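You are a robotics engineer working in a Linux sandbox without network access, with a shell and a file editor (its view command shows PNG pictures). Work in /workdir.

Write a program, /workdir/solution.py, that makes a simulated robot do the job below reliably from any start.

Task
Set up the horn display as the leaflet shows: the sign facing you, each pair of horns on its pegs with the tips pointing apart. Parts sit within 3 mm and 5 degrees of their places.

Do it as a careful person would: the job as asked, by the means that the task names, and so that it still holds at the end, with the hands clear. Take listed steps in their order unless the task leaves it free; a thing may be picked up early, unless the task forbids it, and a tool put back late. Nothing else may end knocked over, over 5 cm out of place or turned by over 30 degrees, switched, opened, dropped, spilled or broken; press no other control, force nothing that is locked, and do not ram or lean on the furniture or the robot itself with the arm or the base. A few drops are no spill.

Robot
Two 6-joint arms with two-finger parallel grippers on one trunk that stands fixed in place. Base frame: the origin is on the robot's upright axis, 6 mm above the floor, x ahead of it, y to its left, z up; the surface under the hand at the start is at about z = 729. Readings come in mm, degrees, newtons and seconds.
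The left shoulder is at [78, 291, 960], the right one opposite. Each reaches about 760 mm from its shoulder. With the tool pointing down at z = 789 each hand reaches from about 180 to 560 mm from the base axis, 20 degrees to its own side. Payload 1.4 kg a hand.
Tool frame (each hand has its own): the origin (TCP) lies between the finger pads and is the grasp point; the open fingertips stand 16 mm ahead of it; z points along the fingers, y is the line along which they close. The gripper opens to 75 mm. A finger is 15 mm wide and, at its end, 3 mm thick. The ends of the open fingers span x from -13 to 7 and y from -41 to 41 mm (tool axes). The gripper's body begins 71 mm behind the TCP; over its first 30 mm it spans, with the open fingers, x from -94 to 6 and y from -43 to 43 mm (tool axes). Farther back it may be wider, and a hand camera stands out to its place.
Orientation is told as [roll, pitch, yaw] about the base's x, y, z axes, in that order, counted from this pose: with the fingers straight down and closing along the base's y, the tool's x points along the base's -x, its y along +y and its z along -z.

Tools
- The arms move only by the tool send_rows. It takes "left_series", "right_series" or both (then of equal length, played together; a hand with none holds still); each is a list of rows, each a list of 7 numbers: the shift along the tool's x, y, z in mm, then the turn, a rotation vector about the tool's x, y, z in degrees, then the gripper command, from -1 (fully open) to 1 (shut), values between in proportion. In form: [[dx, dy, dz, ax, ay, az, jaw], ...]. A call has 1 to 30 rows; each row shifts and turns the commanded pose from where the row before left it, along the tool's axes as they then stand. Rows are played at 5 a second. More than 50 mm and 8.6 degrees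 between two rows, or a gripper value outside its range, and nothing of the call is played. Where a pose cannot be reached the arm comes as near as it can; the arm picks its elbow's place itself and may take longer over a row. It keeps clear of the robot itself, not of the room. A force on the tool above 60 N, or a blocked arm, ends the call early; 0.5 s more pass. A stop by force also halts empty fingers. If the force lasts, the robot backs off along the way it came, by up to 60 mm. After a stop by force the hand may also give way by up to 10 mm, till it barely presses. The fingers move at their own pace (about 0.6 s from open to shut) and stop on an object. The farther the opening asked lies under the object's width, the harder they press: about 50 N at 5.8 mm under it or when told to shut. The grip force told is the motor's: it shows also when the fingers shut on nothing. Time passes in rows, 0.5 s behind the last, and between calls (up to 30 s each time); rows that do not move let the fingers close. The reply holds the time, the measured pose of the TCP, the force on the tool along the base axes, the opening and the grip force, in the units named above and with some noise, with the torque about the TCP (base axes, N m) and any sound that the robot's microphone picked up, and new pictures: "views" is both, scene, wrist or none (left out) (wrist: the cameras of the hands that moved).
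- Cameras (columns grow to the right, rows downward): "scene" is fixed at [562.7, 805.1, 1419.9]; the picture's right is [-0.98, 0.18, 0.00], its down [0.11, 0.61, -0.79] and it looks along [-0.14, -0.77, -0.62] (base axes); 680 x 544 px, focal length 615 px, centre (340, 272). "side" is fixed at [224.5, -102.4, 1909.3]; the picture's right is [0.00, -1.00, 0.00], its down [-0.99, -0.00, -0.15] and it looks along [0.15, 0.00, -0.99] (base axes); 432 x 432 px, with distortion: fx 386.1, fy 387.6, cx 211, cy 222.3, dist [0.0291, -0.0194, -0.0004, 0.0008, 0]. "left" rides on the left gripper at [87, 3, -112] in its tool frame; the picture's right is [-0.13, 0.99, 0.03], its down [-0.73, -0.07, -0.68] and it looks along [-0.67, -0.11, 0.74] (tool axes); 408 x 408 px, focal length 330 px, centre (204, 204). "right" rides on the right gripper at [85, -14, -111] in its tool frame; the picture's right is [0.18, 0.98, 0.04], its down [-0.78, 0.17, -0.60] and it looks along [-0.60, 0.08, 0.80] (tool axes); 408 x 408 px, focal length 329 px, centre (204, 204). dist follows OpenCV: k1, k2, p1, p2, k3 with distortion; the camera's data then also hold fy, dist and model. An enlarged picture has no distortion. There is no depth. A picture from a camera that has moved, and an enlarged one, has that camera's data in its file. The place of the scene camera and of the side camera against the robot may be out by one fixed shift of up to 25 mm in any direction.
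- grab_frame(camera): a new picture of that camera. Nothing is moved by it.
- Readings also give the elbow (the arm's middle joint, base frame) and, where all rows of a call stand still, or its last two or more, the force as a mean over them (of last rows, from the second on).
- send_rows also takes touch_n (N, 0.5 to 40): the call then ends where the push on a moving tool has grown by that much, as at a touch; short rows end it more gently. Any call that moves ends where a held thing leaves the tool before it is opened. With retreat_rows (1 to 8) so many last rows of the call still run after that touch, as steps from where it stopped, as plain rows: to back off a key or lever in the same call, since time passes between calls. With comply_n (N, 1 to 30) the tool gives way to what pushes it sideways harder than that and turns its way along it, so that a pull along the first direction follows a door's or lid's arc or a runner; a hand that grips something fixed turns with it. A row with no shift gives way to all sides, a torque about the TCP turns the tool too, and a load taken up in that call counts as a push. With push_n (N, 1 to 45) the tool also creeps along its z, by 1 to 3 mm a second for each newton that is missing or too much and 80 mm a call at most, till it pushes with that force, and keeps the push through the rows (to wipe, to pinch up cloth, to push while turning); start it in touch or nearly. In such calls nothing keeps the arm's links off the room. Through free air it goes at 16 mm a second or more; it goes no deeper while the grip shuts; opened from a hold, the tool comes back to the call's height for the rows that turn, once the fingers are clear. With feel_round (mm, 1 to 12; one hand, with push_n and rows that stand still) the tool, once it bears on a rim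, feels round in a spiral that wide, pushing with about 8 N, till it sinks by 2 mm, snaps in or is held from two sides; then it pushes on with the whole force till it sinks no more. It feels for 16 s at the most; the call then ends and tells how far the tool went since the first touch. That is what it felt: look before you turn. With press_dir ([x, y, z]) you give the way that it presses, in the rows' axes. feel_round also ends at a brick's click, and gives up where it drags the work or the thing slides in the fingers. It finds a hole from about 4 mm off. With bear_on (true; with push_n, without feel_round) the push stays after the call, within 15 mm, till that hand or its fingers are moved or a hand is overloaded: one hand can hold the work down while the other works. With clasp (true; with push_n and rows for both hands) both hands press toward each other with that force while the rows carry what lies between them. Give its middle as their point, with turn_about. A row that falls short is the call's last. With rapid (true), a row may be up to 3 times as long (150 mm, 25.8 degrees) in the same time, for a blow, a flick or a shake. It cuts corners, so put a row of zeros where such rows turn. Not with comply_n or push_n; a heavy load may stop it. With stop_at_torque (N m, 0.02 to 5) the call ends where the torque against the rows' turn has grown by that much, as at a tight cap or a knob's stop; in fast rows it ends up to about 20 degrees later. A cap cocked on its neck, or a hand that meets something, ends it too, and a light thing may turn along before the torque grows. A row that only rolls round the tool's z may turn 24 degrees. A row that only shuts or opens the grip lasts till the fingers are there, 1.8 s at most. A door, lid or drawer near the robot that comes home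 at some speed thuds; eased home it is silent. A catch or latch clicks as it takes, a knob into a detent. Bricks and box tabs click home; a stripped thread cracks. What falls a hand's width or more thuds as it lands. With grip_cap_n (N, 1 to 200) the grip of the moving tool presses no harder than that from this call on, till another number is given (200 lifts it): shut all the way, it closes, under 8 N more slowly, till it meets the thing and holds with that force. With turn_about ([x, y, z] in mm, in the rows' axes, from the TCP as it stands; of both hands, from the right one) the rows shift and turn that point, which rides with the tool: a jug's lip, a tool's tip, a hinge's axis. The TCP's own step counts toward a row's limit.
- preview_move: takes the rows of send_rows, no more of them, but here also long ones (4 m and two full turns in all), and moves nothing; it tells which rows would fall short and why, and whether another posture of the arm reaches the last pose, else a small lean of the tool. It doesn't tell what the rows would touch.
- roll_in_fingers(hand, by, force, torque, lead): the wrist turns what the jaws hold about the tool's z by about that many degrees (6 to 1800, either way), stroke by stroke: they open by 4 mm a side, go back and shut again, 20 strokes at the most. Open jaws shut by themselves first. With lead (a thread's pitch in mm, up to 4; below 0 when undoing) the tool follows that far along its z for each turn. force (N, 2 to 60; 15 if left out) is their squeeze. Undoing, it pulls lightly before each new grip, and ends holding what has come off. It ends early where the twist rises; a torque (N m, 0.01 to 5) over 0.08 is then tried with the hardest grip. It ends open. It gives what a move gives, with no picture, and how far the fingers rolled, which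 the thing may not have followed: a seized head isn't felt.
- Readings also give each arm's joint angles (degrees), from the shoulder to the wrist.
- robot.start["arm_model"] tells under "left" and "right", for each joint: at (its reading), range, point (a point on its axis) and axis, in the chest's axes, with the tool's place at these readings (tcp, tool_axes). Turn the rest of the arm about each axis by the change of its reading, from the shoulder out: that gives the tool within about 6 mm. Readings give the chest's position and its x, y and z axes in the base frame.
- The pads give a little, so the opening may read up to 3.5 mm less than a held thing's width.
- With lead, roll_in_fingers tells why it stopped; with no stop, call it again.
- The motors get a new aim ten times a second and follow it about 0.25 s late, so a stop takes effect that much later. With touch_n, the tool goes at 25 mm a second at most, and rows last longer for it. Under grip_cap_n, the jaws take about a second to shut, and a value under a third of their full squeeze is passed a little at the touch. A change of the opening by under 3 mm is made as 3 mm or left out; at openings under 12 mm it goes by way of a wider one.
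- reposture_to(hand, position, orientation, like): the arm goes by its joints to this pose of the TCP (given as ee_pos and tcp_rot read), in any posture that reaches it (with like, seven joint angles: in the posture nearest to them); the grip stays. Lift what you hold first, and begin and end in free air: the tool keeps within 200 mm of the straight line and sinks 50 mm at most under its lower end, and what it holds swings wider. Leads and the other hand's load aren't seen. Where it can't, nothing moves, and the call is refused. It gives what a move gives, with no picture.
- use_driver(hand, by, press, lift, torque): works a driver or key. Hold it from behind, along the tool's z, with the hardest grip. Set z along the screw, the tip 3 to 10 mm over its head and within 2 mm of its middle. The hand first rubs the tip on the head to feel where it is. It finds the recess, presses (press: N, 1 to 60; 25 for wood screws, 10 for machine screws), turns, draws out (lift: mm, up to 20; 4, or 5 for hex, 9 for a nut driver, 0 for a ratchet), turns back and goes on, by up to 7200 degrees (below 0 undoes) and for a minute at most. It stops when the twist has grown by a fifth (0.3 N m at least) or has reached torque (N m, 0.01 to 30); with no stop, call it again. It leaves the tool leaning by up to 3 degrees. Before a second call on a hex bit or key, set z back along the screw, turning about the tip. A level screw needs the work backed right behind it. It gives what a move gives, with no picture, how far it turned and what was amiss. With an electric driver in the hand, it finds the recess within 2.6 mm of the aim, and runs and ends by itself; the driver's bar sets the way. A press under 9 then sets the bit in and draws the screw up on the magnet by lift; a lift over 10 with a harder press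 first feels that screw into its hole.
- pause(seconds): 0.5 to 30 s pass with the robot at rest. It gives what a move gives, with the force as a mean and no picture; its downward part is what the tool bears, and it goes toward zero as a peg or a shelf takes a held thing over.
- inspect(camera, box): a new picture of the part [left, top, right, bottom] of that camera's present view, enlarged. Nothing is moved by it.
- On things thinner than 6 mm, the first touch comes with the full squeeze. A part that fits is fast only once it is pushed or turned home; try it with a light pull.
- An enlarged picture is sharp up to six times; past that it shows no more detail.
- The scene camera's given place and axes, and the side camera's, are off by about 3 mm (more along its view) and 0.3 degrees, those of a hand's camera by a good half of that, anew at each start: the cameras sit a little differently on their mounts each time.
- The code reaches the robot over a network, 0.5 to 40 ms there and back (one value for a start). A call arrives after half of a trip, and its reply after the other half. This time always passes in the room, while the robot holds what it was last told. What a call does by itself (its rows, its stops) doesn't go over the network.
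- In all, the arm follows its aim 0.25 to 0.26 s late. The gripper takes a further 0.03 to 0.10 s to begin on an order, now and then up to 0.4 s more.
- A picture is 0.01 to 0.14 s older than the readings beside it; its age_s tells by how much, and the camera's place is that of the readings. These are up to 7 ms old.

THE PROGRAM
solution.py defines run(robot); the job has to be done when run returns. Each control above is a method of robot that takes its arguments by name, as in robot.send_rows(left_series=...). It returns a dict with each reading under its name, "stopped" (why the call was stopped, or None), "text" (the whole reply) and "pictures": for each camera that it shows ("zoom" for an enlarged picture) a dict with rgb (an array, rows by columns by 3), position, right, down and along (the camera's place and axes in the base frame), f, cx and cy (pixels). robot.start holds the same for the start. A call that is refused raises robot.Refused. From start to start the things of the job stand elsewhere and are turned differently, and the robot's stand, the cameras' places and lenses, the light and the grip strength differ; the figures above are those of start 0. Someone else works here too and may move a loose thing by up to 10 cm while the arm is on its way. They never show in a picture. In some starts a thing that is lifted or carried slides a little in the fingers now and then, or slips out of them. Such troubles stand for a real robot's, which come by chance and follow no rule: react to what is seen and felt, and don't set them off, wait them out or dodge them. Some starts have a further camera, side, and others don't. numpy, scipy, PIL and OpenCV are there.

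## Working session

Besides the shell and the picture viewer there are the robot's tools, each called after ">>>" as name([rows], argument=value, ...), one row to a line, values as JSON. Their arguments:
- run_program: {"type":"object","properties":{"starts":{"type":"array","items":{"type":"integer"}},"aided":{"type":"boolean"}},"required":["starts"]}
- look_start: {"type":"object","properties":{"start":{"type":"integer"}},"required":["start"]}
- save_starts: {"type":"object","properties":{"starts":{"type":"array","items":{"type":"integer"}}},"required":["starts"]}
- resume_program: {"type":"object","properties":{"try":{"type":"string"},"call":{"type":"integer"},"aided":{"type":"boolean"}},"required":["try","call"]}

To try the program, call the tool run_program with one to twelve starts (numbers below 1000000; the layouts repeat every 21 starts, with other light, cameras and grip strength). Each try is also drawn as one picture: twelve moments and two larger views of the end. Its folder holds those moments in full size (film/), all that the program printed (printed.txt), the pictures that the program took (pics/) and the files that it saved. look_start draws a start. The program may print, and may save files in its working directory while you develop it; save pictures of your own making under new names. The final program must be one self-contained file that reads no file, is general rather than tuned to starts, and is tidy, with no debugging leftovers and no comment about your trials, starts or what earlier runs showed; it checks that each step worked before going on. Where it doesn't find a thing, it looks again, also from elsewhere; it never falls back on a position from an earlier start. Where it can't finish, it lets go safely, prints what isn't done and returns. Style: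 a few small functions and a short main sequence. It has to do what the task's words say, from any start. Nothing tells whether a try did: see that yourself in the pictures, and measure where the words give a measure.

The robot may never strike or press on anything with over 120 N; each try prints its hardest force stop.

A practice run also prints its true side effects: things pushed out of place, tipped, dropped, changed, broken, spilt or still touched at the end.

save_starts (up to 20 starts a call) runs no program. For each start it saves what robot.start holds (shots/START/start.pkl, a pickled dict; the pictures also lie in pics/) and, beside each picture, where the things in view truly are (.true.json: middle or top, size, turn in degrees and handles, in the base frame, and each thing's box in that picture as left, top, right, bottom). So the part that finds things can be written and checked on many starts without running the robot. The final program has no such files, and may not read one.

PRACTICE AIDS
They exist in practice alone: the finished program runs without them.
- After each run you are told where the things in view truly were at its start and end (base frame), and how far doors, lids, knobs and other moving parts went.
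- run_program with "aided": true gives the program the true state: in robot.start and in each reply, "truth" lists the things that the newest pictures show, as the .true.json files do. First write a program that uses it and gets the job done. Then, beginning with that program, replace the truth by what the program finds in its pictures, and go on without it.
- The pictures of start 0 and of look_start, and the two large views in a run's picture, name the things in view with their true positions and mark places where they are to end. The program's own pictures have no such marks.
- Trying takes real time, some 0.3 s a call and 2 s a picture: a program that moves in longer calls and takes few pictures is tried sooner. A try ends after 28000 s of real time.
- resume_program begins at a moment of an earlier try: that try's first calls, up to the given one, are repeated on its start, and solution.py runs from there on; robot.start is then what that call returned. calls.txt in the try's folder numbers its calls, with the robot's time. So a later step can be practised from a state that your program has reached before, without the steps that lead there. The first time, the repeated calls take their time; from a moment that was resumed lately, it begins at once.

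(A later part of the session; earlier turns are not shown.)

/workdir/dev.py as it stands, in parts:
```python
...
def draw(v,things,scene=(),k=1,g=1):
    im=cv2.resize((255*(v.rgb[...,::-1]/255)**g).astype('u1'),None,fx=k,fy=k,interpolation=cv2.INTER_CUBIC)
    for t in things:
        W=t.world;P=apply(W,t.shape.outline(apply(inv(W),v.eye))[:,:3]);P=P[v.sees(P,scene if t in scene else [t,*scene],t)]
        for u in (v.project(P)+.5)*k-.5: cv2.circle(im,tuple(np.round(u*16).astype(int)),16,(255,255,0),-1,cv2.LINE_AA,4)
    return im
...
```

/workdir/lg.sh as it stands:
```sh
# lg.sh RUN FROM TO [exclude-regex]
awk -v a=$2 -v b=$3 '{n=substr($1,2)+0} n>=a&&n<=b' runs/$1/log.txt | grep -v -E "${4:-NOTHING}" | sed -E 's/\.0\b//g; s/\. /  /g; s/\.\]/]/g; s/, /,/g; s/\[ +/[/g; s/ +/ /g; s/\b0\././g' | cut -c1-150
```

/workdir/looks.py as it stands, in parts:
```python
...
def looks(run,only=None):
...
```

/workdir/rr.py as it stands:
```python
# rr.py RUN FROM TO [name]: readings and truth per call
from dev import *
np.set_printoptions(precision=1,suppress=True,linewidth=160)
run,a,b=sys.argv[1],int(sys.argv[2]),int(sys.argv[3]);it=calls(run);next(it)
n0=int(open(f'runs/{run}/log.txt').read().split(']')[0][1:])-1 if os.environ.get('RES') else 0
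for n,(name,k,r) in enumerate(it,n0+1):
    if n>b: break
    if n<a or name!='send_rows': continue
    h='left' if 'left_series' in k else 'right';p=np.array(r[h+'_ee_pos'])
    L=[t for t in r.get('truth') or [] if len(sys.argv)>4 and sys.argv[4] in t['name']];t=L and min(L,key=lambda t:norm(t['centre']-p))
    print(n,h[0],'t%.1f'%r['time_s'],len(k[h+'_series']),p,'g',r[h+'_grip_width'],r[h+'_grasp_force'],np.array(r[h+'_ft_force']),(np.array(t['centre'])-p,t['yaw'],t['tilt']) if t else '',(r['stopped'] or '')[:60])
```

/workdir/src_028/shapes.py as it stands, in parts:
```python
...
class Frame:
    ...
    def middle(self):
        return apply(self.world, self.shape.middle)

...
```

View /workdir/tmp/m.png

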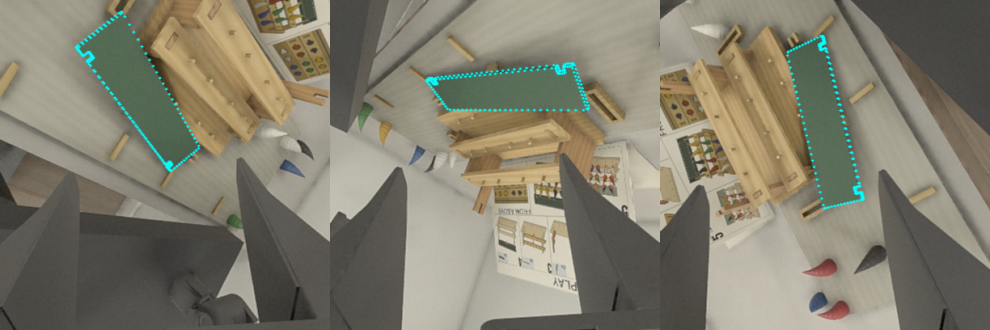

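>>> run_program(starts=[126,127,128,129,130,131,132,133,134,135], aided=true)

```text
start 126: the program ran to its end; ended at 743 s after 664 calls; force stops 0; side effects: none; picture: runs/030_start126/film.png
truly, at the start (base frame, mm): stepped side middle [581.0, 57.0, 823.0], turned 83.0 degrees; peg shelf middle [382.0, 53.0, 759.0], turned -97.0 degrees; stepped side middle [529.0, -338.0, 823.0], turned 83.0 degrees; peg shelf middle [338.0, -283.0, 759.0], turned 83.0 degrees; stall sign middle [418.0, -123.0, 778.0], turned 83.0 degrees; black stall horn middle [613.0, 270.0, 774.0], turned 154.0 degrees; black stall horn middle [479.0, 203.0, 774.0], turned -156.0 degrees; red stall horn middle [625.0, 124.0, 774.0], turned -162.0 degrees; red stall horn middle [467.0, -536.0, 774.0], turned -13.0 degrees; gold stall horn middle [505.0, 377.0, 741.0], turned -162.0 degrees; gold stall horn middle [571.0, 123.0, 774.0], turned -146.0 degrees; green stall horn middle [532.0, -513.0, 774.0], turned 92.0 degrees; green stall horn middle [415.0, -316.0, 774.0], turned -17.0 degrees; white stall horn middle [358.0, -515.0, 774.0], turned 61.0 degrees; white stall horn middle [662.0, -560.0, 740.0], turned -138.0 degrees; blue stall horn middle [678.0, 232.0, 774.0], turned 124.0 degrees
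truly, at the end (base frame, mm): stepped side middle [590.0, -12.0, 827.0], turned -97.0 degrees; peg shelf middle [531.0, -137.0, 807.0], turned -98.0 degrees; stepped side middle [556.0, -273.0, 827.0], turned -97.0 degrees; peg shelf middle [586.0, -144.0, 851.0], turned 83.0 degrees; stall sign middle [628.0, -149.0, 913.0], turned -97.0 degrees; black stall horn middle [613.0, 270.0, 774.0], turned 154.0 degrees; black stall horn middle [479.0, 203.0, 774.0], turned -156.0 degrees; red stall horn middle [625.0, 124.0, 774.0], turned -162.0 degrees; red stall horn middle [467.0, -536.0, 774.0], turned -13.0 degrees; gold stall horn middle [505.0, 377.0, 741.0], turned -162.0 degrees; gold stall horn middle [571.0, 123.0, 774.0], turned -146.0 degrees; green stall horn middle [532.0, -513.0, 774.0], turned 92.0 degrees; green stall horn middle [415.0, -316.0, 774.0], turned -17.0 degrees; white stall horn middle [358.0, -515.0, 774.0], turned 61.0 degrees; white stall horn middle [662.0, -560.0, 740.0], turned -138.0 degrees; blue stall horn middle [678.0, 232.0, 774.0], turned 124.0 degrees
At the right side: test drop.
Giving up: dev stop.
Not done: left black horn, right red horn, right black horn, left red horn, left gold horn, right green horn, right gold horn, left green horn, left white horn, right blue horn, right white horn, left blue horn.
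calls 664 real 1347 cpu 196 MB 603

start 127: the program ran to its end; ended at 782 s after 772 calls; force stops 0; side effects: none; picture: runs/030_start127/film.png
truly, at the start (base frame, mm): stepped side middle [600.0, 113.0, 818.0], turned 88.0 degrees; peg shelf middle [378.0, 122.0, 759.0], turned 99.0 degrees; stepped side middle [560.0, -238.0, 818.0], turned 86.0 degrees; peg shelf middle [380.0, -199.0, 759.0], turned -94.0 degrees; stall sign middle [444.0, -45.0, 777.0], turned 86.0 degrees; black stall horn middle [674.0, 352.0, 763.0], turned -151.0 degrees; black stall horn middle [580.0, 283.0, 773.0], turned -138.0 degrees; red stall horn middle [583.0, -442.0, 773.0], turned -134.0 degrees; red stall horn middle [639.0, 270.0, 773.0], turned 68.0 degrees; gold stall horn middle [472.0, 253.0, 773.0], turned 83.0 degrees; gold stall horn middle [448.0, -476.0, 763.0], turned -5.0 degrees; green stall horn middle [471.0, -327.0, 773.0], turned 74.0 degrees; green stall horn middle [610.0, 366.0, 763.0], turned -103.0 degrees; white stall horn middle [556.0, -382.0, 773.0], turned -72.0 degrees; white stall horn middle [349.0, -403.0, 773.0], turned -119.0 degrees; blue stall horn middle [504.0, -453.0, 763.0], turned -53.0 degrees
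truly, at the end (base frame, mm): stepped side middle [581.0, -176.0, 823.0], turned -94.0 degrees; peg shelf middle [549.0, -52.0, 803.0], turned 86.0 degrees; stepped side middle [596.0, 67.0, 823.0], turned -94.0 degrees; peg shelf middle [600.0, -55.0, 845.0], turned -94.0 degrees; stall sign middle [639.0, -57.0, 902.0], turned -94.0 degrees; black stall horn middle [674.0, 352.0, 763.0], turned -151.0 degrees; black stall horn middle [580.0, 283.0, 773.0], turned -138.0 degrees; red stall horn middle [583.0, -442.0, 773.0], turned -134.0 degrees; red stall horn middle [639.0, 270.0, 773.0], turned 68.0 degrees; gold stall horn middle [472.0, 253.0, 773.0], turned 83.0 degrees; gold stall horn middle [448.0, -476.0, 763.0], turned -5.0 degrees; green stall horn middle [471.0, -327.0, 773.0], turned 74.0 degrees; green stall horn middle [610.0, 366.0, 763.0], turned -103.0 degrees; white stall horn middle [556.0, -382.0, 773.0], turned -72.0 degrees; white stall horn middle [349.0, -403.0, 773.0], turned -119.0 degrees; blue stall horn middle [504.0, -453.0, 763.0], turned -53.0 degrees
At the left side: test drop.
At the lower shelf: the place for the shelf is not where it should be.
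At the sign: test drop.
At the sign: the sign is not where it should be.
Giving up: dev stop.
Not done: left black horn, right red horn, right black horn, left red horn, left gold horn, right green horn, right gold horn, left green horn, left white horn, right blue horn, right white horn, left blue horn.
calls 772 real 1381 cpu 203 MB 564

start 128: the program ran to its end; ended at 858 s after 822 calls; force stops 0; side effects: none; picture: runs/030_start128/film.png
truly, at the start (base frame, mm): stepped side middle [506.0, 3.0, 823.0], turned 84.0 degrees; peg shelf middle [320.0, -6.0, 763.0], turned 84.0 degrees; stepped side middle [457.0, -386.0, 823.0], turned 87.0 degrees; peg shelf middle [288.0, -323.0, 763.0], turned -96.0 degrees; stall sign middle [358.0, -170.0, 781.0], turned 84.0 degrees; black stall horn middle [339.0, -444.0, 777.0], turned -34.0 degrees; black stall horn middle [399.0, -434.0, 777.0], turned -108.0 degrees; red stall horn middle [377.0, -602.0, 767.0], turned 113.0 degrees; red stall horn middle [412.0, 249.0, 767.0], turned -92.0 degrees; blue stall horn middle [329.0, 185.0, 777.0], turned -119.0 degrees; blue stall horn middle [391.0, 6.0, 777.0], turned -117.0 degrees; green stall horn middle [557.0, 127.0, 777.0], turned 3.0 degrees; green stall horn middle [528.0, -519.0, 777.0], turned -106.0 degrees; white stall horn middle [363.0, -511.0, 777.0], turned -140.0 degrees; white stall horn middle [456.0, 116.0, 777.0], turned -164.0 degrees; gold stall horn middle [549.0, 188.0, 777.0], turned -160.0 degrees
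truly, at the end (base frame, mm): stepped side middle [524.0, -322.0, 828.0], turned -111.0 degrees; peg shelf middle [531.0, -192.0, 808.0], turned 69.0 degrees; stepped side middle [614.0, -92.0, 825.0], turned -111.0 degrees; peg shelf middle [581.0, -212.0, 838.0], turned 69.0 degrees; stall sign middle [619.0, -225.0, 906.0], turned -111.0 degrees; black stall horn middle [377.0, -419.0, 759.0], turned -48.0 degrees; black stall horn middle [401.0, -436.0, 777.0], turned -109.0 degrees; red stall horn middle [377.0, -602.0, 767.0], turned 113.0 degrees; red stall horn middle [412.0, 249.0, 767.0], turned -92.0 degrees; blue stall horn middle [329.0, 185.0, 777.0], turned -119.0 degrees; blue stall horn middle [391.0, 6.0, 777.0], turned -117.0 degrees; green stall horn middle [560.0, 133.0, 777.0], turned 6.0 degrees; green stall horn middle [528.0, -519.0, 777.0], turned -106.0 degrees; white stall horn middle [363.0, -511.0, 777.0], turned -140.0 degrees; white stall horn middle [464.0, 200.0, 757.0], turned -80.0 degrees; gold stall horn middle [549.0, 188.0, 777.0], turned -160.0 degrees
At the right side: the side has slid in the fingers.
At the upper shelf: the right arm was stopped (stopped in row 6 (right hand): the held thing left the tool; the commanded pose is now the measured one).
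At the upper shelf: the shelf has slid in the fingers.
At the sign: test drop.
At the sign: the sign is not where it should be.
At the sign: the place for the sign is not where it should be.
Giving up: dev stop.
Not done: left black horn, right red horn, right black horn, left red horn, left blue horn, right green horn, right blue horn, left green horn, left white horn, right gold horn, right white horn, left gold horn.
calls 822 real 1692 cpu 272 MB 716

start 129: the program ran to its end; ended at 1394 s after 937 calls; force stops 0; side effects: none; picture: runs/030_start129/film.png
truly, at the start (base frame, mm): stepped side middle [490.0, 98.0, 829.0], turned 90.0 degrees; peg shelf middle [295.0, 69.0, 767.0], turned 82.0 degrees; stepped side middle [428.0, -291.0, 829.0], turned 79.0 degrees; peg shelf middle [250.0, -257.0, 767.0], turned 82.0 degrees; stall sign middle [346.0, -84.0, 785.0], turned 82.0 degrees; black stall horn middle [365.0, 106.0, 782.0], turned 81.0 degrees; black stall horn middle [533.0, 178.0, 782.0], turned -60.0 degrees; red stall horn middle [340.0, -502.0, 782.0], turned -104.0 degrees; red stall horn middle [564.0, 297.0, 771.0], turned -143.0 degrees; gold stall horn middle [506.0, -415.0, 782.0], turned -141.0 degrees; gold stall horn middle [476.0, -488.0, 782.0], turned -73.0 degrees; green stall horn middle [317.0, -355.0, 782.0], turned -92.0 degrees; green stall horn middle [384.0, -341.0, 782.0], turned -107.0 degrees; white stall horn middle [486.0, 248.0, 782.0], turned 173.0 degrees; white stall horn middle [440.0, 185.0, 782.0], turned 173.0 degrees; blue stall horn middle [297.0, -590.0, 749.0], turned 82.0 degrees
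truly, at the end (base frame, mm): stepped side middle [473.0, -237.0, 834.0], turned -95.0 degrees; peg shelf middle [442.0, -106.0, 814.0], turned 85.0 degrees; stepped side middle [494.0, 18.0, 834.0], turned -95.0 degrees; peg shelf middle [496.0, -111.0, 857.0], turned 85.0 degrees; stall sign middle [328.0, -82.0, 772.0], turned 85.0 degrees; black stall horn middle [365.0, 106.0, 782.0], turned 81.0 degrees; black stall horn middle [533.0, 178.0, 782.0], turned -60.0 degrees; red stall horn middle [340.0, -502.0, 782.0], turned -104.0 degrees; red stall horn middle [564.0, 297.0, 771.0], turned -143.0 degrees; gold stall horn middle [506.0, -415.0, 782.0], turned -141.0 degrees; gold stall horn middle [476.0, -488.0, 782.0], turned -73.0 degrees; green stall horn middle [317.0, -355.0, 782.0], turned -92.0 degrees; green stall horn middle [384.0, -341.0, 782.0], turned -107.0 degrees; white stall horn middle [486.0, 248.0, 782.0], turned 173.0 degrees; white stall horn middle [440.0, 185.0, 782.0], turned 173.0 degrees; blue stall horn middle [297.0, -590.0, 749.0], turned 82.0 degrees
At the left side: test drop.
At the right side: no way was found to handle the side.
At the right side: the side is not where it should be.
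At the right side: the side is not where it should be.
At the right side: the side is not where it should be.
At the right side: the side is not where it should be.
At the right side: the side is not where it should be.
At the right side: the side is not where it should be.
At the right side: no way was found to handle the side.
At the upper shelf: test drop.
At the upper shelf: the shelf is not in its place.
At the upper shelf: the shelf has slid in the fingers.
Giving up: dev stop.
Not done: sign, left black horn, right red horn, right black horn, left red horn, left gold horn, right green horn, right gold horn, left green horn, left white horn, right blue horn, right white horn, left blue horn.
calls 937 real 2603 cpu 796 MB 733

start 130: the program ran to its end; ended at 515 s after 512 calls; force stops 0; side effects: none; picture: runs/030_start130/film.png
truly, at the start (base frame, mm): stepped side middle [513.0, 120.0, 825.0], turned 81.0 degrees; peg shelf middle [328.0, 121.0, 765.0], turned 81.0 degrees; stepped side middle [454.0, -247.0, 825.0], turned 81.0 degrees; peg shelf middle [278.0, -190.0, 765.0], turned 81.0 degrees; stall sign middle [356.0, -43.0, 783.0], turned 81.0 degrees; black stall horn middle [456.0, 330.0, 780.0], turned 67.0 degrees; black stall horn middle [532.0, 189.0, 780.0], turned 72.0 degrees; blue stall horn middle [290.0, -464.0, 769.0], turned 134.0 degrees; blue stall horn middle [542.0, 343.0, 769.0], turned 90.0 degrees; red stall horn middle [329.0, -350.0, 780.0], turned -117.0 degrees; red stall horn middle [481.0, -438.0, 780.0], turned -125.0 degrees; green stall horn middle [353.0, -285.0, 780.0], turned -153.0 degrees; green stall horn middle [413.0, 259.0, 780.0], turned 126.0 degrees; white stall horn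 middle [360.0, 311.0, 780.0], turned 1.0 degrees; white stall horn middle [445.0, 208.0, 780.0], turned 143.0 degrees; gold stall horn middle [512.0, -345.0, 780.0], turned 62.0 degrees
truly, at the end (base frame, mm): stepped side middle [519.0, 54.0, 829.0], turned -99.0 degrees; peg shelf middle [409.0, -64.0, 776.0], turned 81.0 degrees; stepped side middle [480.0, -187.0, 829.0], turned -99.0 degrees; peg shelf middle [460.0, -61.0, 810.0], turned 81.0 degrees; stall sign middle [356.0, -43.0, 783.0], turned 81.0 degrees; black stall horn middle [456.0, 330.0, 780.0], turned 67.0 degrees; black stall horn middle [532.0, 189.0, 780.0], turned 72.0 degrees; blue stall horn middle [290.0, -464.0, 769.0], turned 134.0 degrees; blue stall horn middle [542.0, 343.0, 769.0], turned 90.0 degrees; red stall horn middle [329.0, -350.0, 780.0], turned -117.0 degrees; red stall horn middle [481.0, -438.0, 780.0], turned -125.0 degrees; green stall horn middle [353.0, -285.0, 780.0], turned -153.0 degrees; green stall horn middle [413.0, 259.0, 780.0], turned 126.0 degrees; white stall horn middle [360.0, 311.0, 780.0], turned 1.0 degrees; white stall horn middle [445.0, 208.0, 780.0], turned 143.0 degrees; gold stall horn middle [512.0, -345.0, 780.0], turned 62.0 degrees
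At the lower shelf: test drop.
At the upper shelf: no way was found to handle the shelf.
At the upper shelf: no way was found to handle the shelf.
At the upper shelf: no way was found to handle the shelf.
At the upper shelf: no way was found to handle the shelf.
At the upper shelf: no way was found to handle the shelf.
At the upper shelf: no way was found to handle the shelf.
Giving up: dev stop.
Not done: upper shelf, sign, left black horn, right blue horn, right black horn, left blue horn, left red horn, right green horn, right red horn, left green horn, left white horn, right gold horn, right white horn, left gold horn.
calls 512 real 1093 cpu 197 MB 726

start 131: the program ran to its end; ended at 1577 s after 1005 calls; force stops 0; side effects: ds sign on the floor; picture: runs/030_start131/film.png
truly, at the start (base frame, mm): stepped side middle [508.0, -9.0, 823.0], turned 80.0 degrees; peg shelf middle [318.0, -4.0, 762.0], turned 80.0 degrees; stepped side middle [420.0, -408.0, 823.0], turned 88.0 degrees; peg shelf middle [260.0, -323.0, 762.0], turned 80.0 degrees; stall sign middle [344.0, -173.0, 780.0], turned 80.0 degrees; black stall horn middle [374.0, 171.0, 777.0], turned 18.0 degrees; black stall horn middle [445.0, -621.0, 767.0], turned -34.0 degrees; red stall horn middle [494.0, -542.0, 777.0], turned 59.0 degrees; red stall horn middle [212.0, -528.0, 777.0], turned 130.0 degrees; blue stall horn middle [365.0, -577.0, 777.0], turned -16.0 degrees; blue stall horn middle [398.0, 37.0, 777.0], turned -26.0 degrees; green stall horn middle [317.0, -345.0, 777.0], turned -164.0 degrees; green stall horn middle [613.0, 273.0, 745.0], turned 48.0 degrees; white stall horn middle [519.0, 179.0, 777.0], turned 169.0 degrees; white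 stall horn middle [430.0, 190.0, 777.0], turned 84.0 degrees; gold stall horn middle [305.0, -447.0, 777.0], turned -88.0 degrees
truly, at the end (base frame, mm): stepped side middle [468.0, -324.0, 828.0], turned -100.0 degrees; peg shelf middle [503.0, -203.0, 840.0], turned 80.0 degrees; stepped side middle [513.0, -77.0, 828.0], turned -100.0 degrees; peg shelf middle [450.0, -193.0, 808.0], turned -101.0 degrees; stall sign middle [-228.0, -134.0, 27.0], turned 129.0 degrees; black stall horn middle [374.0, 171.0, 777.0], turned 18.0 degrees; black stall horn middle [445.0, -621.0, 767.0], turned -34.0 degrees; red stall horn middle [494.0, -542.0, 777.0], turned 59.0 degrees; red stall horn middle [212.0, -528.0, 777.0], turned 130.0 degrees; blue stall horn middle [365.0, -577.0, 777.0], turned -16.0 degrees; blue stall horn middle [398.0, 37.0, 777.0], turned -26.0 degrees; green stall horn middle [317.0, -345.0, 777.0], turned -164.0 degrees; green stall horn middle [613.0, 273.0, 745.0], turned 48.0 degrees; white stall horn middle [519.0, 179.0, 777.0], turned 169.0 degrees; white stall horn middle [430.0, 190.0, 777.0], turned 84.0 degrees; gold stall horn middle [305.0, -447.0, 777.0], turned -88.0 degrees
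At the lower shelf: test drop.
At the sign: test drop.
At the sign: the sign is not where it should be.
At the sign: the sign is not where it should be.
At the sign: the sign is not where it should be.
At the sign: no way was found to handle the sign.
At the sign: the sign is not where it should be.
At the sign: no way was found to handle the sign.
Giving up: dev stop.
Not done: sign, left black horn, right red horn, right black horn, left red horn, left blue horn, right green horn, right blue horn, left green horn, left white horn, right gold horn, right white horn, left gold horn.
calls 1005 real 2954 cpu 859 MB 749

start 132: the program ran to its end; ended at 957 s after 961 calls; force stops 0; side effects: none; picture: runs/030_start132/film.png
truly, at the start (base frame, mm): stepped side middle [601.0, 68.0, 833.0], turned 80.0 degrees; peg shelf middle [389.0, 65.0, 771.0], turned 78.0 degrees; stepped side middle [534.0, -316.0, 833.0], turned 80.0 degrees; peg shelf middle [342.0, -243.0, 771.0], turned 80.0 degrees; stall sign middle [434.0, -101.0, 789.0], turned 80.0 degrees; black stall horn middle [551.0, 213.0, 786.0], turned -56.0 degrees; black stall horn middle [516.0, -509.0, 786.0], turned 65.0 degrees; blue stall horn middle [469.0, -370.0, 786.0], turned 157.0 degrees; blue stall horn middle [637.0, 231.0, 786.0], turned -144.0 degrees; red stall horn middle [667.0, 118.0, 786.0], turned -174.0 degrees; red stall horn middle [705.0, 255.0, 786.0], turned 152.0 degrees; green stall horn middle [323.0, -456.0, 786.0], turned 135.0 degrees; green stall horn middle [482.0, 382.0, 753.0], turned 116.0 degrees; white stall horn middle [578.0, -431.0, 786.0], turned -152.0 degrees; white stall horn middle [393.0, -328.0, 786.0], turned 39.0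 degrees; gold stall horn middle [441.0, 273.0, 786.0], turned 14.0 degrees
truly, at the end (base frame, mm): stepped side middle [607.0, 0.0, 838.0], turned -100.0 degrees; peg shelf middle [544.0, -119.0, 817.0], turned 80.0 degrees; stepped side middle [563.0, -254.0, 838.0], turned -100.0 degrees; peg shelf middle [598.0, -129.0, 861.0], turned 80.0 degrees; stall sign middle [434.0, -101.0, 789.0], turned 80.0 degrees; black stall horn middle [551.0, 213.0, 786.0], turned -56.0 degrees; black stall horn middle [516.0, -509.0, 786.0], turned 65.0 degrees; blue stall horn middle [469.0, -370.0, 786.0], turned 157.0 degrees; blue stall horn middle [637.0, 231.0, 786.0], turned -144.0 degrees; red stall horn middle [667.0, 118.0, 786.0], turned -174.0 degrees; red stall horn middle [705.0, 255.0, 786.0], turned 152.0 degrees; green stall horn middle [323.0, -456.0, 786.0], turned 135.0 degrees; green stall horn middle [482.0, 382.0, 753.0], turned 116.0 degrees; white stall horn middle [578.0, -431.0, 786.0], turned -152.0 degrees; white stall horn middle [383.0, -335.0, 786.0], turned 47.0 degrees; gold stall horn middle [441.0, 273.0, 786.0], turned 14.0 degrees
At the upper shelf: test drop.
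At the upper shelf: the shelf is not where it should be.
At the upper shelf: the shelf is not where it should be.
At the upper shelf: the shelf is not where it should be.
At the upper shelf: the shelf is not where it should be.
At the upper shelf: the shelf is not where it should be.
At the upper shelf: the shelf is not where it should be.
At the upper shelf: the shelf is not where it should be.
At the upper shelf: the shelf is not where it should be.
At the upper shelf: the shelf is not where it should be.
At the upper shelf: the shelf is not where it should be.
At the upper shelf: test drop.
Giving up: dev stop.
Not done: sign, left black horn, right blue horn, right black horn, left blue horn, left red horn, right green horn, right red horn, left green horn, left white horn, right gold horn, right white horn, left gold horn.
calls 961 real 1900 cpu 368 MB 740

start 133: the program ran to its end; ended at 827 s after 787 calls; force stops 0; side effects: none; picture: runs/030_start133/film.png
truly, at the start (base frame, mm): stepped side middle [481.0, 327.0, 830.0], turned 101.0 degrees; peg shelf middle [288.0, 263.0, 768.0], turned 104.0 degrees; stepped side middle [554.0, -50.0, 830.0], turned -79.0 degrees; peg shelf middle [355.0, -65.0, 768.0], turned 104.0 degrees; stall sign middle [387.0, 113.0, 787.0], turned 101.0 degrees; black stall horn middle [559.0, 399.0, 783.0], turned -56.0 degrees; black stall horn middle [655.0, -121.0, 783.0], turned -22.0 degrees; gold stall horn middle [368.0, 416.0, 783.0], turned -27.0 degrees; gold stall horn middle [539.0, -106.0, 783.0], turned -109.0 degrees; red stall horn middle [356.0, 482.0, 783.0], turned 172.0 degrees; red stall horn middle [273.0, 440.0, 783.0], turned -21.0 degrees; green stall horn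 middle [450.0, 504.0, 783.0], turned -145.0 degrees; green stall horn middle [353.0, 286.0, 783.0], turned 105.0 degrees; white stall horn middle [674.0, -274.0, 773.0], turned 167.0 degrees; white stall horn middle [486.0, -296.0, 773.0], turned 110.0 degrees; blue stall horn middle [640.0, -184.0, 783.0], turned 106.0 degrees
truly, at the end (base frame, mm): stepped side middle [558.0, 17.0, 835.0], turned -79.0 degrees; peg shelf middle [546.0, 144.0, 858.0], turned 101.0 degrees; stepped side middle [508.0, 266.0, 835.0], turned -79.0 degrees; peg shelf middle [493.0, 133.0, 815.0], turned 101.0 degrees; stall sign middle [585.0, 152.0, 917.0], turned -79.0 degrees; black stall horn middle [559.0, 399.0, 783.0], turned -56.0 degrees; black stall horn middle [655.0, -121.0, 783.0], turned -22.0 degrees; gold stall horn middle [368.0, 416.0, 783.0], turned -27.0 degrees; gold stall horn middle [539.0, -106.0, 783.0], turned -109.0 degrees; red stall horn middle [356.0, 482.0, 783.0], turned 172.0 degrees; red stall horn middle [273.0, 440.0, 783.0], turned -21.0 degrees; green stall horn middle [450.0, 504.0, 783.0], turned -145.0 degrees; green stall horn middle [353.0, 286.0, 783.0], turned 105.0 degrees; white stall horn middle [674.0, -274.0, 773.0], turned 167.0 degrees; white stall horn middle [486.0, -296.0, 773.0], turned 110.0 degrees; blue stall horn middle [640.0, -184.0, 783.0], turned 106.0 degrees
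At the sign: test drop.
Giving up: dev stop.
Not done: left black horn, right gold horn, right black horn, left gold horn, left red horn, right green horn, right red horn, left green horn, left white horn, right blue horn, right white horn, left blue horn.
calls 787 real 1550 cpu 209 MB 746

start 134: the program ran to its end; ended at 597 s after 511 calls; force stops 0; side effects: none; picture: runs/030_start134/film.png
truly, at the start (base frame, mm): stepped side middle [478.0, -38.0, 827.0], turned 78.0 degrees; peg shelf middle [287.0, -26.0, 765.0], turned 78.0 degrees; stepped side middle [395.0, -414.0, 827.0], turned 78.0 degrees; peg shelf middle [216.0, -345.0, 765.0], turned 78.0 degrees; stall sign middle [306.0, -197.0, 784.0], turned 78.0 degrees; black stall horn middle [443.0, 98.0, 780.0], turned -88.0 degrees; black stall horn middle [401.0, -657.0, 770.0], turned 103.0 degrees; gold stall horn middle [359.0, 262.0, 748.0], turned 34.0 degrees; gold stall horn middle [228.0, -568.0, 780.0], turned -57.0 degrees; red stall horn middle [584.0, 134.0, 780.0], turned -173.0 degrees; red stall horn middle [546.0, 57.0, 780.0], turned -157.0 degrees; green stall horn middle [167.0, -520.0, 780.0], turned -137.0 degrees; green stall horn middle [449.0, 275.0, 748.0], turned 152.0 degrees; white stall horn middle [395.0, -574.0, 780.0], turned 26.0 degrees; white stall horn middle [396.0, -451.0, 780.0], turned -140.0 degrees; blue stall horn middle [341.0, -646.0, 770.0], turned 156.0 degrees
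truly, at the end (base frame, mm): stepped side middle [426.0, -354.0, 832.0], turned -102.0 degrees; peg shelf middle [344.0, -168.0, 778.0], turned 78.0 degrees; stepped side middle [480.0, -106.0, 832.0], turned -102.0 degrees; peg shelf middle [412.0, -222.0, 811.0], turned -103.0 degrees; stall sign middle [306.0, -197.0, 784.0], turned 78.0 degrees; black stall horn middle [443.0, 98.0, 780.0], turned -88.0 degrees; black stall horn middle [401.0, -657.0, 770.0], turned 103.0 degrees; gold stall horn middle [359.0, 262.0, 748.0], turned 34.0 degrees; gold stall horn middle [228.0, -568.0, 780.0], turned -57.0 degrees; red stall horn middle [584.0, 134.0, 780.0], turned -173.0 degrees; red stall horn middle [546.0, 57.0, 780.0], turned -157.0 degrees; green stall horn middle [167.0, -520.0, 780.0], turned -137.0 degrees; green stall horn middle [449.0, 275.0, 748.0], turned 152.0 degrees; white stall horn middle [395.0, -574.0, 780.0], turned 26.0 degrees; white stall horn middle [396.0, -451.0, 780.0], turned -140.0 degrees; blue stall horn middle [341.0, -646.0, 770.0], turned 156.0 degrees
At the lower shelf: test drop.
At the upper shelf: no way was found to handle the shelf.
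At the upper shelf: no way was found to handle the shelf.
At the upper shelf: no way was found to handle the shelf.
At the upper shelf: no way was found to handle the shelf.
At the upper shelf: no way was found to handle the shelf.
At the upper shelf: no way was found to handle the shelf.
Giving up: dev stop.
Not done: upper shelf, sign, left black horn, right gold horn, right black horn, left gold horn, left red horn, right green horn, right red horn, left green horn, left white horn, right blue horn, right white horn, left blue horn.
calls 511 real 1274 cpu 241 MB 752

start 135: the program ran to its end; ended at 910 s after 910 calls; force stops 0; side effects: none; picture: runs/030_start135/film.png
truly, at the start (base frame, mm): stepped side middle [522.0, 214.0, 826.0], turned 86.0 degrees; peg shelf middle [324.0, 200.0, 762.0], turned 86.0 degrees; stepped side middle [491.0, -183.0, 826.0], turned 86.0 degrees; peg shelf middle [298.0, -138.0, 762.0], turned 86.0 degrees; stall sign middle [369.0, 27.0, 781.0], turned 86.0 degrees; black stall horn middle [542.0, 404.0, 778.0], turned -150.0 degrees; black stall horn middle [465.0, -380.0, 778.0], turned 39.0 degrees; red stall horn middle [542.0, -280.0, 778.0], turned 142.0 degrees; red stall horn middle [384.0, 395.0, 778.0], turned 68.0 degrees; blue stall horn middle [583.0, 369.0, 778.0], turned -75.0 degrees; blue stall horn middle [467.0, 290.0, 778.0], turned 8.0 degrees; green stall horn middle [337.0, -382.0, 778.0], turned 52.0 degrees; green stall horn middle [412.0, 264.0, 778.0], turned -123.0 degrees; white stall horn middle [446.0, -318.0, 778.0], turned 49.0 degrees; white stall horn middle [590.0, -501.0, 744.0], turned -62.0 degrees; gold stall horn middle [457.0, 418.0, 778.0],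 turned -68.0 degrees
truly, at the end (base frame, mm): stepped side middle [514.0, -116.0, 831.0], turned -94.0 degrees; peg shelf middle [537.0, 14.0, 855.0], turned 85.0 degrees; stepped side middle [534.0, 146.0, 831.0], turned -94.0 degrees; peg shelf middle [482.0, 18.0, 810.0], turned 85.0 degrees; stall sign middle [579.0, 11.0, 917.0], turned -94.0 degrees; black stall horn middle [542.0, 404.0, 778.0], turned -150.0 degrees; black stall horn middle [465.0, -380.0, 778.0], turned 39.0 degrees; red stall horn middle [542.0, -280.0, 778.0], turned 142.0 degrees; red stall horn middle [384.0, 395.0, 778.0], turned 68.0 degrees; blue stall horn middle [583.0, 369.0, 778.0], turned -75.0 degrees; blue stall horn middle [469.0, 293.0, 778.0], turned 6.0 degrees; green stall horn middle [337.0, -382.0, 778.0], turned 52.0 degrees; green stall horn middle [390.0, 269.0, 778.0], turned -124.0 degrees; white stall horn middle [446.0, -318.0, 778.0], turned 49.0 degrees; white stall horn middle [590.0, -501.0, 744.0], turned -62.0 degrees; gold stall horn middle [457.0, 418.0, 778.0], turned -68.0 degrees
At the right side: test drop.
At the lower shelf: the place for the shelf is not where it should be.
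At the sign: test drop.
Giving up: dev stop.
Not done: left black horn, right red horn, right black horn, left red horn, left blue horn, right green horn, right blue horn, left green horn, left white horn, right gold horn, right white horn, left gold horn.
calls 910 real 1776 cpu 288 MB 788
```

```bash
cd /workdir && cat > ev.sh <<'E'
# ev.sh RUN FROM TO : main events
bash lg.sh $1 $2 $3 | grep -E "^\[" | grep -E "INJECTED|look_for|#####|\] ==|TROUBLE|in hand|AUDIT${4:+|$4}" | grep -v "test drop" | cut -c1-${5:-105}
E
bash ev.sh 030_start128 200 760 "follow_base"
```

```text
[207] follow_base .62 [.2 .3 .6 .1 .2 -0 ] .67
[207] == hand over 3.33 left side [58 .5 126.9] [-10 -.2 -.4] [0 0 0]
[231] == mount .31 right side [-2.2 -.1 63.2] [6.7 0 -7.5] [0 0 0]
[279] AUDIT .74 [-.5 .2 -.2 .1 .2 .1]
[280] ##### lower shelf 385.5
[280] == mount 1.04 right shelf [-0 -11.6 6.5] [0 -3.4 -9.4] [0 0 0]
[357] AUDIT .74 [.5 -.2 .2 -.1 -0 -0 ]
[358] ##### upper shelf 440.2
[358] == mount 1.5 right shelf [-0 12.3 6.7] [0 2.6 -9.7] [0 0 0]
[386] TROUBLE the right arm was stopped (stopped in row 6 (right hand): the held thing left the tool; the
[394] follow_base .7 [.1 .6 0 .1 .3 -.1] .74
[406] look_for 110 .79 [27.4 -11.4 -113.9 -5.4 -168.8 -15.9] 
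[406] == hand over 9 right shelf [0 -0 -15.9] [-0 0 10] [0 0 0]
[440] TROUBLE the shelf has slid in the fingers
[448] follow_base .71 [.1 .3 -0 0 .4 -.1] .71
[448] == hand over 7.46 right shelf [-.2 6.5 -18.2] [.1 .1 10 ] [0 0 0]
[485] == hand over 2.48 left shelf [.2 51.7 2.4] [-.1 -8.7 -5 ] [0 0 0]
[524] == mount .33 right shelf [-.1 -20.6 2 ] [0 7.1 -7.1] [0 0 0]
[599] AUDIT .55 [-.5 -.7 -.2 .2 -.1 0 ]
[600] ##### sign 676.9
[600] == mount 1.95 right sign [0 -12.6 33.3] [-0 2.1 -9.8] [0 -2 0]
[626] INJECTED DROP sign [-157.4 10.1 36.4]
[636] follow_base .56 [.2 .2 .3 -.1 .6 -.1] .65
[636] == mount 1.49 right sign [-0 -12.6 32.8] [0 2.1 -9.8] [0 -2 0]
[643] TROUBLE the sign is not where it should be
[651] in hand [.32,.77,.77,.77,.77,.77,.77,.37,.4,.77,.77,.4,.41]
[655] follow_base .45 [69.2 -8.1 1.4 -0 -.7 -14.5] .13
[655] == mount 3.94 right sign [-.5 -18.4 80.8] [-0 1.2 -9.9] [0 -8 0]
[667] TROUBLE the place for the sign is not where it should be
[675] follow_base .45 [69.1 -7.9 1.7 -0 -.8 -14.5] .13
[675] == hand over 7 right sign [.1 -17.5 80.7] [.1 1.3 -9.9] [0 0 0]
[710] == hand over 3.14 left sign [.3 61.4 48.1] [-0 -7.5 -6.6] [0 0 0]
[747] == mount .91 right sign [.1 -38.5 57.3] [0 9.1 -4.1] [0 -2 0]
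```

```bash
cd /workdir && bash ev.sh 030_start129 120 620 "meas.*\[\[\.[0-5]" 125 | head -40
```

```text
[120] ##### left side 205.5
[120] == hand over 4.43 left side [56.1 -0 87.4] [-9.1 0 -4.1] [0 0 0]
[142] INJECTED DROP side [129.7 124.5 94.9]
[157] meas side [.48,.44,.42] [[.24,463]] seat [-.2 -.3 -0 -.1 .2 -.1] piv [-.2 -.3 -1.3]
[163] look_for 110 .37 [-31.1 -61 -126.3 -21.8 -70.2 -97.2] 
[163] == hand over 4.75 right side [54.5 -0 112.4] [-5 0 -8.7] [0 0 0]
[207] == mount .53 left side [-42.5 -.4 21.6] [7.5 .1 -6.7] [0 0 0]
[243] AUDIT .72 [-.3 .3 -.1 .1 0 -.3]
[244] ##### right side 364.1
[314] TROUBLE no way was found to handle the side
[325] meas side [.59,.63,.67] [[.25,446],[.74,95]] seat [-5.6 -2.8 16.7 -3.4 -9.7 -3.5] piv [.3 .6 .8]
[332] look_for 110 .52 [62.5 93.6 58.3 -26.5 21.2 104.3] 
[332] == hand over 6.18 right side [24.2 0 62.1] [-9.9 0 1 ] [0 0 0]
[339] meas side [.35,.47,.42] [[.28,660]] seat [-.1 1.8 -3 8.3 1.4 4.3] piv [-1.1 .1 -0 ]
[339] TROUBLE the side is not where it should be
[352] meas side [.65,.7,.79] [[.32,684]] seat [5.3 -1.7 12.3 8.5 -3.3 3.6] piv [-1 -2.5 -1.9]
[358] look_for 110 .43 [94.2 -61.4 176.9 -30.5 -94.8 -.3] 
[358] == hand over 7.59 left side [-57 10.6 22.8] [7.1 -7.1 0 ] [0 0 0]
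[364] meas side [.38,.4,.36] [[.23,550]] seat [2.7 -1.2 4.9 2.7 -2 -2.6] piv [.3 -.6 .7]
[364] TROUBLE the side is not where it should be
[374] meas side [.45,.44,.34] [[.21,421]] seat [.4 -.3 -.1 -.2 .1 -.7] piv [-.9 .5 -.5]
[381] look_for 110 .49 [67.1 -.8 34.2 -98.4 -2.4 137.8] 
[381] == hand over 7.47 left side [52.5 0 89.8] [0 0 -10] [0 0 0]
[387] meas side [.32,.31,.33] [[.18,453]] seat [12.2 -7.6 15.2 3.5 -3.8 11.5] piv [.5 -.2 .7]
[387] TROUBLE the side is not where it should be
[398] meas side [.41,.36,.84] [[.44,423]] seat [-4.2 -7.1 -17.9 -3.4 -10.3 7.3] piv [-0 .2 -.6]
[405] look_for 110 .47 [-25.9 5.4 149.1 -8.3 2.7 1.1] 
[405] == hand over 7.66 left side [54.1 0 112.6] [-4.1 0 -9.1] [0 0 0]
[412] meas side [.36,.39,.31] [[.24,880]] seat [.4 -4.8 -3.4 1.5 2.7 -3.2] piv [-.1 .3 -.9]
[412] TROUBLE the side is not where it should be
[425] meas side [.5,.48,.5] [[.18,756]] seat [-6.7 -5.4 -3.7 1.3 5.1 -2.9] piv [.1 -.3 .4]
[432] look_for 110 .66 [60.1 -55.5 196.3 -39 -115.3 120.7] 
[432] == hand over 4.04 left side [-44.2 0 16.9] [9.5 -0 3.1] [0 0 0]
[438] meas side [.35,.35,.33] [[.22,333]] seat [-7.5 -.5 -5.8 -1.6 -1.7 1.9] piv [-.1 .1 0 ]
[438] TROUBLE the side is not where it should be
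[450] meas side [.62,.63,.55] [[.2,656],[.76,510]] seat [-1.4 2.1 -5.1 .4 -1.5 6 ] piv [.2 -.9 -.7]
[456] look_for 110 .45 [115.8 126.9 -3.8 -.3 114.3 -130 ] 
[456] == hand over 4.41 left side [48.9 0 32.3] [-8.7 0 -5 ] [0 0 0]
[462] meas side [.26,.4,.56] [[.26,579]] seat [-4.9 7.3 14.7 .6 -6.8 -5.8] piv [.2 -0 .2]
[462] TROUBLE the side is not where it should be
```

```bash
cd /workdir && for r in 026 027 028 029 030; do echo -n "$r: "; for d in runs/${r}_start*; do s=$(grep -E "^\[" $d/log.txt | grep -E "\] ==|TROUBLE.*(slid|left the tool|slipped)|INJECTED" | awk '/\] ==/{k=($3=="mount"||$3=="nudge")?$6:$7; if(inj>0)inj--; next} /INJECTED/{inj=2;next} inj==0{printf "%s%s ", k, (/slid in/?"~":"!")}'); [ -n "$s" ] && echo -n "${d##*start}[$s] "; done; echo; done
```

```text
026: 71[horn! ] 76[horn! horn! horn! ] 
027: 69[shelf~ horn! ] 76[horn! horn! horn! horn~ horn! horn! ] 83[horn! ] 91[horn! horn! horn! horn! ] 95[horn! ] 
028: 111[horn~ horn~ horn~ horn! ] 113[sign! ] 115[sign~ ] 124[horn! horn~ ] 125[horn! ] 
029: 110[sign~ ] 115[side! ] 124[side! ] 
030: 128[side~ shelf! shelf~ ] 129[shelf~ ] grep: runs/028_start119/log.txt: No such file or directory
```

```bash
cd /workdir && python rr.py 030_start129 141 146 side | cut -c1-150; cat > tmp/b.py <<'E'
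import sys;sys.argv=sys.argv[:1]
from looks import *
rows=[]
for run,n,kind in (('030_start129',163,'side'),):
  for n,line,cell,views,point,tr in looks(run,[n]):
    print(point,len(views),[(x['centre'],x['tilt']) for x in tr if kind in x['name']],[t.middle.round() for t in cell.things if t.kind==kind])
    rows.append(np.hstack([cv2.resize(draw(v,[],cell.things,g=.7),(330,330),interpolation=cv2.INTER_AREA) for v in (views*2)[:3]]))
cv2.imwrite('tmp/m.png',np.vstack(rows))
E
python - < tmp/b.py
```

```text
142 l t230.9 11 [542.4   6.8 960.8] g 8.3 42.9 [-2.5  1.3 -0.8] (array([ 27.6, -44.8, -40.8]), 10.0, 30) 
143 l t232.3 3 [538.   -1.3 977.7] g 14.3 0.1 [-1.1  0.9 -0.1] (array([ 110. ,  127.3, -181.7]), -24.0, 90) 
144 l t233.4 1 [537.8  -1.1 978.5] g 0.0 44.9 [ 0.   0.9 -0.4] (array([ 110.2,  127.1, -182.5]), -24.0, 90) 
145 l t234.2 1 [537.8  -1.1 978.5] g 0.0 44.5 [-0.9  0.3 -0.1] (array([ 110.2,  127.1, -182.5]), -24.0, 90) 
146 l t235.1 1 [538.   -0.9 978.4] g 26.0 0.0 [-0.5  0.  -0.6] (array([ 110. ,  126.9, -182.4]), -24.0, 90) 
[550.7 -67.2 769.6] 3 [([648.0, 126.0, 796.0], 90), ([428.0, -291.0, 829.0], 0)] [array([489.,  98., 830.]), array([ 426., -292.,  831.])]
```

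View /workdir/tmp/m.png

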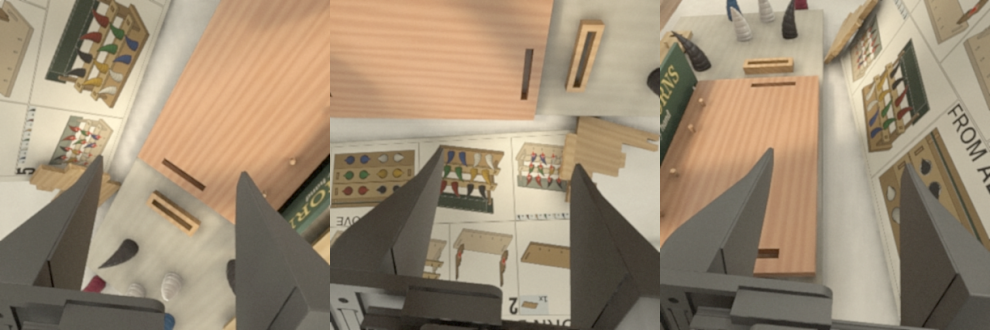

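```bash
cd /workdir && bash ev.sh 030_start130 270 440 | head -7; bash ev.sh 030_start134 270 440 | head -7; echo; bash ev.sh 030_start131 440 700 "meas.*\[\[\.[0-5]" 120| head -12; echo;  bash ev.sh 030_start132 330 560 "meas.*\[\[\.[0-5]" 130| head -24
```

```text
[273] AUDIT .77 [-.4 -.1 -.1 -.1 0 .2]
[274] ##### lower shelf 343.9
[274] == mount 1.26 left shelf [-0 -19.7 5.4] [0 5.7 -8.2] [0 0 0]
[311] INJECTED DROP shelf [-112 -9 91.2]
[336] look_for 110 .79 [-12.3 11 -71.9 -5.8 172.3 10 ] 
[336] == mount 1.33 right shelf [-0 18.3 6.2] [0 -4.2 -9.1] [0 0 0]
[425] AUDIT .73 [.4 .6 .1 -0 0 0 ]
[281] INJECTED DROP shelf [-60.3 36.3 84.1]
[306] look_for 110 .57 [44.7 -11 -73.1 36.2 .4 175.7] 
[306] == mount 12.51 right shelf [-0 -59.3 11.5] [0 -.9 -10 ] [0 0 0]
[422] AUDIT .77 [-.4 -.6 .1 0 .1 -.1]
[423] ##### upper shelf 538.8
[423] TROUBLE no way was found to handle the shelf
[437] TROUBLE no way was found to handle the shelf

[467] == mount .42 right shelf [.2 33.7 3.9] [-0 -6.4 -7.7] [0 0 0]
[475] meas shelf [1.13,1.1,1.11,1.11,1.06,1.1,1.11,1.11,1.11,1.1] [[.58,436]] seat [-0 0 .1 -.1 -.1 -0 ] piv [-0 -.2 -.6
[482] meas shelf [1.23,1.22,1.16,1.17,1.17,1.17,1.17,1.17,.96,1.17,1.17] [[.58,516],[.76,472],[.64,113]] seat [0 .3 -.1 
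[490] meas shelf [1.21,1.19,1.17,1.16,1.16,.82,1.16,1.17,1.1,1.16,1.06] [[.57,506],[.76,433],[.61,97]] seat [.1 -.5 -.2 
[500] meas shelf [1.19,1.18,1.14,1.13,1.13,1.05,1.13,1.12,1.13,1.13,1.13] [[.55,513],[.78,408],[.56,92]] seat [-.1 .2 .2
[515] AUDIT .66 [-.2 .6 .1 -0 -0 .2]
[516] ##### sign 600.7
[516] == mount 2.2 right sign [0 -12.7 33.6] [-0 2.1 -9.8] [0 -2 0]
[544] INJECTED DROP sign [-119.3 -15.8 65.5]
[560] meas sign [.63,.67,.66] [[.2,282]] seat [6.3 -8.8 -.6 2.4 -1.1 1.6] piv [.1 -0 -.1]
[566] look_for 110 .46 [-79.5 -33.1 -40.8 11.2 -7.4 67 ] 
[630] == hand over 4.42 left sign [0 37.3 59.1] [-0 -4.1 -9.1] [0 0 0]

[335] AUDIT .78 [-.2 -.4 .1 -.2 .1 .1]
[336] ##### lower shelf 434.4
[336] == mount 1.08 right shelf [-0 3.8 6.1] [0 -4.2 -9.1] [0 0 0]
[418] AUDIT .74 [.1 .5 .1 -0 -.3 -.1]
[419] ##### upper shelf 487.5
[419] == mount 3.65 right shelf [0 26.6 6.1] [-0 4.2 -9.1] [0 -4 0]
[443] INJECTED DROP shelf [-77.4 -36 284.1]
[459] meas shelf [.53,.5,.49] [[.12,361]] seat [.3 .2 .3 -.2 0 .2] piv [-1.3 -.7 -1.9]
[465] look_for 110 .79 [-113.8 71.4 -199.9 5.7 -120.1 -23.5] 
[465] == hand over 6.81 left shelf [0 84.6 -12.5] [-0 -7.1 7.1] [0 0 0]
[542] == mount 1.96 right shelf [0 20.5 3.9] [-0 -6.5 -7.6] [0 4 0]
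[551] meas shelf [1.05,.98,.98,.98,.98,.98,.98,.98,.98,.97] [[.54,436]] seat [-0 -.1 0 -.1 .1 .2] piv [-0 -.1 -.2]
[551] TROUBLE the shelf is not where it should be
[559] in hand [.54,.54,.55,.54,.54,.54,.54,.54,.44,.55,.54,.54,.29]
```

```bash
cd /workdir && python rr.py 030_start131 544 548 sign | cut -c1-130; python rr.py 030_start130 312 314 shelf | cut -c1-130;  python rr.py 030_start134 282 284 shelf | cut -c1-130; python rr.py 030_start128 386 388 shelf | cut -c1-130; python rr.py 030_start132 444 446 shelf | cut -c1-130; bash ev.sh 030_start131 280 470 | head -6;  bash ev.sh 030_start129 620 940 | head -30; grep -n "def pegs" -A6 src/shapes.py
```

```text
544 r t624.2 9 [ 345.1 -188.5  866.7] g 5.1 51.3 [ 1.1 -0.5 -1.2] (array([-6.1, -4.5, -1.7]), 21.0, 14) 
545 r t625.4 3 [ 348.4 -188.6  873.2] g 11.1 0.0 [ 0.5  0.6 -0.8] (array([ -86.4,    5.6, -120.2]), 19.0, 80) 
546 r t626.3 1 [ 349.1 -187.7  873.9] g 0.0 38.7 [-0.8  0.2 -0.3] (array([-347.1,   64.7, -590.9]), 163.0, 92) 
547 l t627.0 1 [ 199.3  184.1 1040.7] g 75.0 0.1 [-0.1  0.9 -0.4] (array([-339.3, -269.1, -913.7]), 152.0, 139) 
548 r t627.7 1 [ 349.1 -187.7  873.9] g 0.0 39.0 [ 0.5  0.  -0.6] (array([-574.1,   58.7, -841.9]), 130.0, 136) 
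312 l t368.1 3 [377.5 -46.7 869.8] g 53.8 0.0 [-1.5  0.4 -1.2] (array([ 31.5, -17.3, -93.8]), 81.0, 180) 
313 l t370.5 1 [377.4 -47.1 869.7] g 0.0 18.3 [ 0.7 -0.4  0.4] (array([ 31.6, -16.9, -93.7]), 81.0, 180) 
314 l t371.2 1 [377.4 -47.1 869.7] g 0.0 18.0 [-0.3 -0.3 -0.7] (array([ 31.6, -16.9, -93.7]), 81.0, 180) 
282 r t390.9 3 [ 387.  -178.1  857.3] g 55.4 0.1 [-2.   0.   0.5] (array([-43. ,  10.1, -79.3]), 78.0, 27) 
283 r t393.2 1 [ 387.  -177.8  856.8] g 0.0 1.2 [-0.5  0.9 -0.5] (array([-43. ,   9.8, -78.8]), 78.0, 27) 
284 l t393.9 1 [ 197.5  184.7 1042.2] g 75.1 0.0 [-0.2 -0.6  0.4] (array([ 146.5, -352.7, -264.2]), 78.0, 27) 
386 r t463.1 24 [ 322.7 -318.8  868.1] g 18.2 0.1 [ 0.7 -1.   0.5] (array([ -51.7,   16.8, -111.1]), -63.0, 7) stopped in row 6 (r
387 l t463.8 1 [ 197.3  185.7 1041.4] g 74.8 0.0 [-0.5  0.   0.2] (array([ 265.7, -365.7, -233.4]), 84.0, 0) 
388 r t464.5 1 [ 322.5 -318.8  867.8] g 0.0 8.8 [ 0.1 -0.3  1. ] (array([ -51.5,   16.8, -110.8]), -63.0, 7) 
444 r t513.3 3 [ 466.9 -116.5 1061. ] g 56.0 0.1 [-0.2  0.1 -0.4] (array([  67.1,    6.5, -227. ]), -55.0, 16) 
445 r t515.7 1 [ 466.2 -116.1 1060.6] g 0.0 42.1 [-0.4  0.5  0.1] (array([  67.8,    6.1, -226.6]), -55.0, 16) 
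446 l t516.4 1 [ 196.5  185.6 1041.3] g 75.0 0.2 [ 0.1 -0.5 -0.7] (array([ 337.5, -295.6, -207.3]), -55.0, 16) 
[297] INJECTED DROP shelf [-179.3 156.3 61.5]
[321] look_for 110 .8 [18.7 -14.5 -87.5 -1.7 -178.7 5.1] 
[321] == mount 1.37 right shelf [-0 -.8 5 ] [0 .9 -10 ] [0 0 0]
[395] AUDIT .77 [-.1 -0 .1 0 .1 -.3]
[396] ##### upper shelf 497.8
[396] == hand over 8.14 left shelf [0 -32.8 -15.5] [-0 2.6 9.7] [0 0 0]
[658] AUDIT .75 [-.5 .8 0 -0 0 -0 ]
[659] ##### upper shelf 1108.7
[659] == mount 1.58 right shelf [-0 2.3 6.7] [0 -2.6 -9.7] [0 0 0]
[685] INJECTED DROP shelf [-21.2 -36.7 113.7]
[709] look_for 110 .56 [96.4 13 -117.7 .9 -19.9 -172.2] 
[709] == mount 3.14 right shelf [-0 27.9 6.7] [0 2.6 -9.7] [0 0 0]
[789] AUDIT .52 [.3 -.7 -0 .1 -.1 -0 ]
[789] TROUBLE the shelf is not in its place
[806] look_for 110 .54 [2 -20.2 -8.7 179.6 .1 2.9] 
[806] == hand over 6.89 left shelf [0 -53.9 -10.5] [-0 7.1 7.1] [0 0 0]
[843] TROUBLE the shelf has slid in the fingers
[851] == hand over 5.21 left shelf [.5 -34.8 -9.4] [.2 7 7.1] [0 0 0]
[889] == mount 1.23 right shelf [.1 46.7 3.7] [-0 -.9 -10 ] [0 0 0]
[934] AUDIT .74 [-.3 .6 .1 -0 0 -.1]
[935] ##### sign 1392.2
140:def pegs(x):
141-    rims = [circle((x, y, PEG_HEIGHT), PEG_RADIUS, 6) for y in PEG_Y]
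142-    rings = [tube(np.array([(x, y, z) for z in (2.5, 5, 7.5)]), np.full(3, PEG_RADIUS)) for y in PEG_Y]
143-    return Shape([np.vstack([r[:, :3], r[:, :3] * [1, 1, 0]]) for r in rims], np.vstack(rims), np.vstack(rings))
144-
145-
146-def board(depth, thickness, hole_x, hole_width):
```

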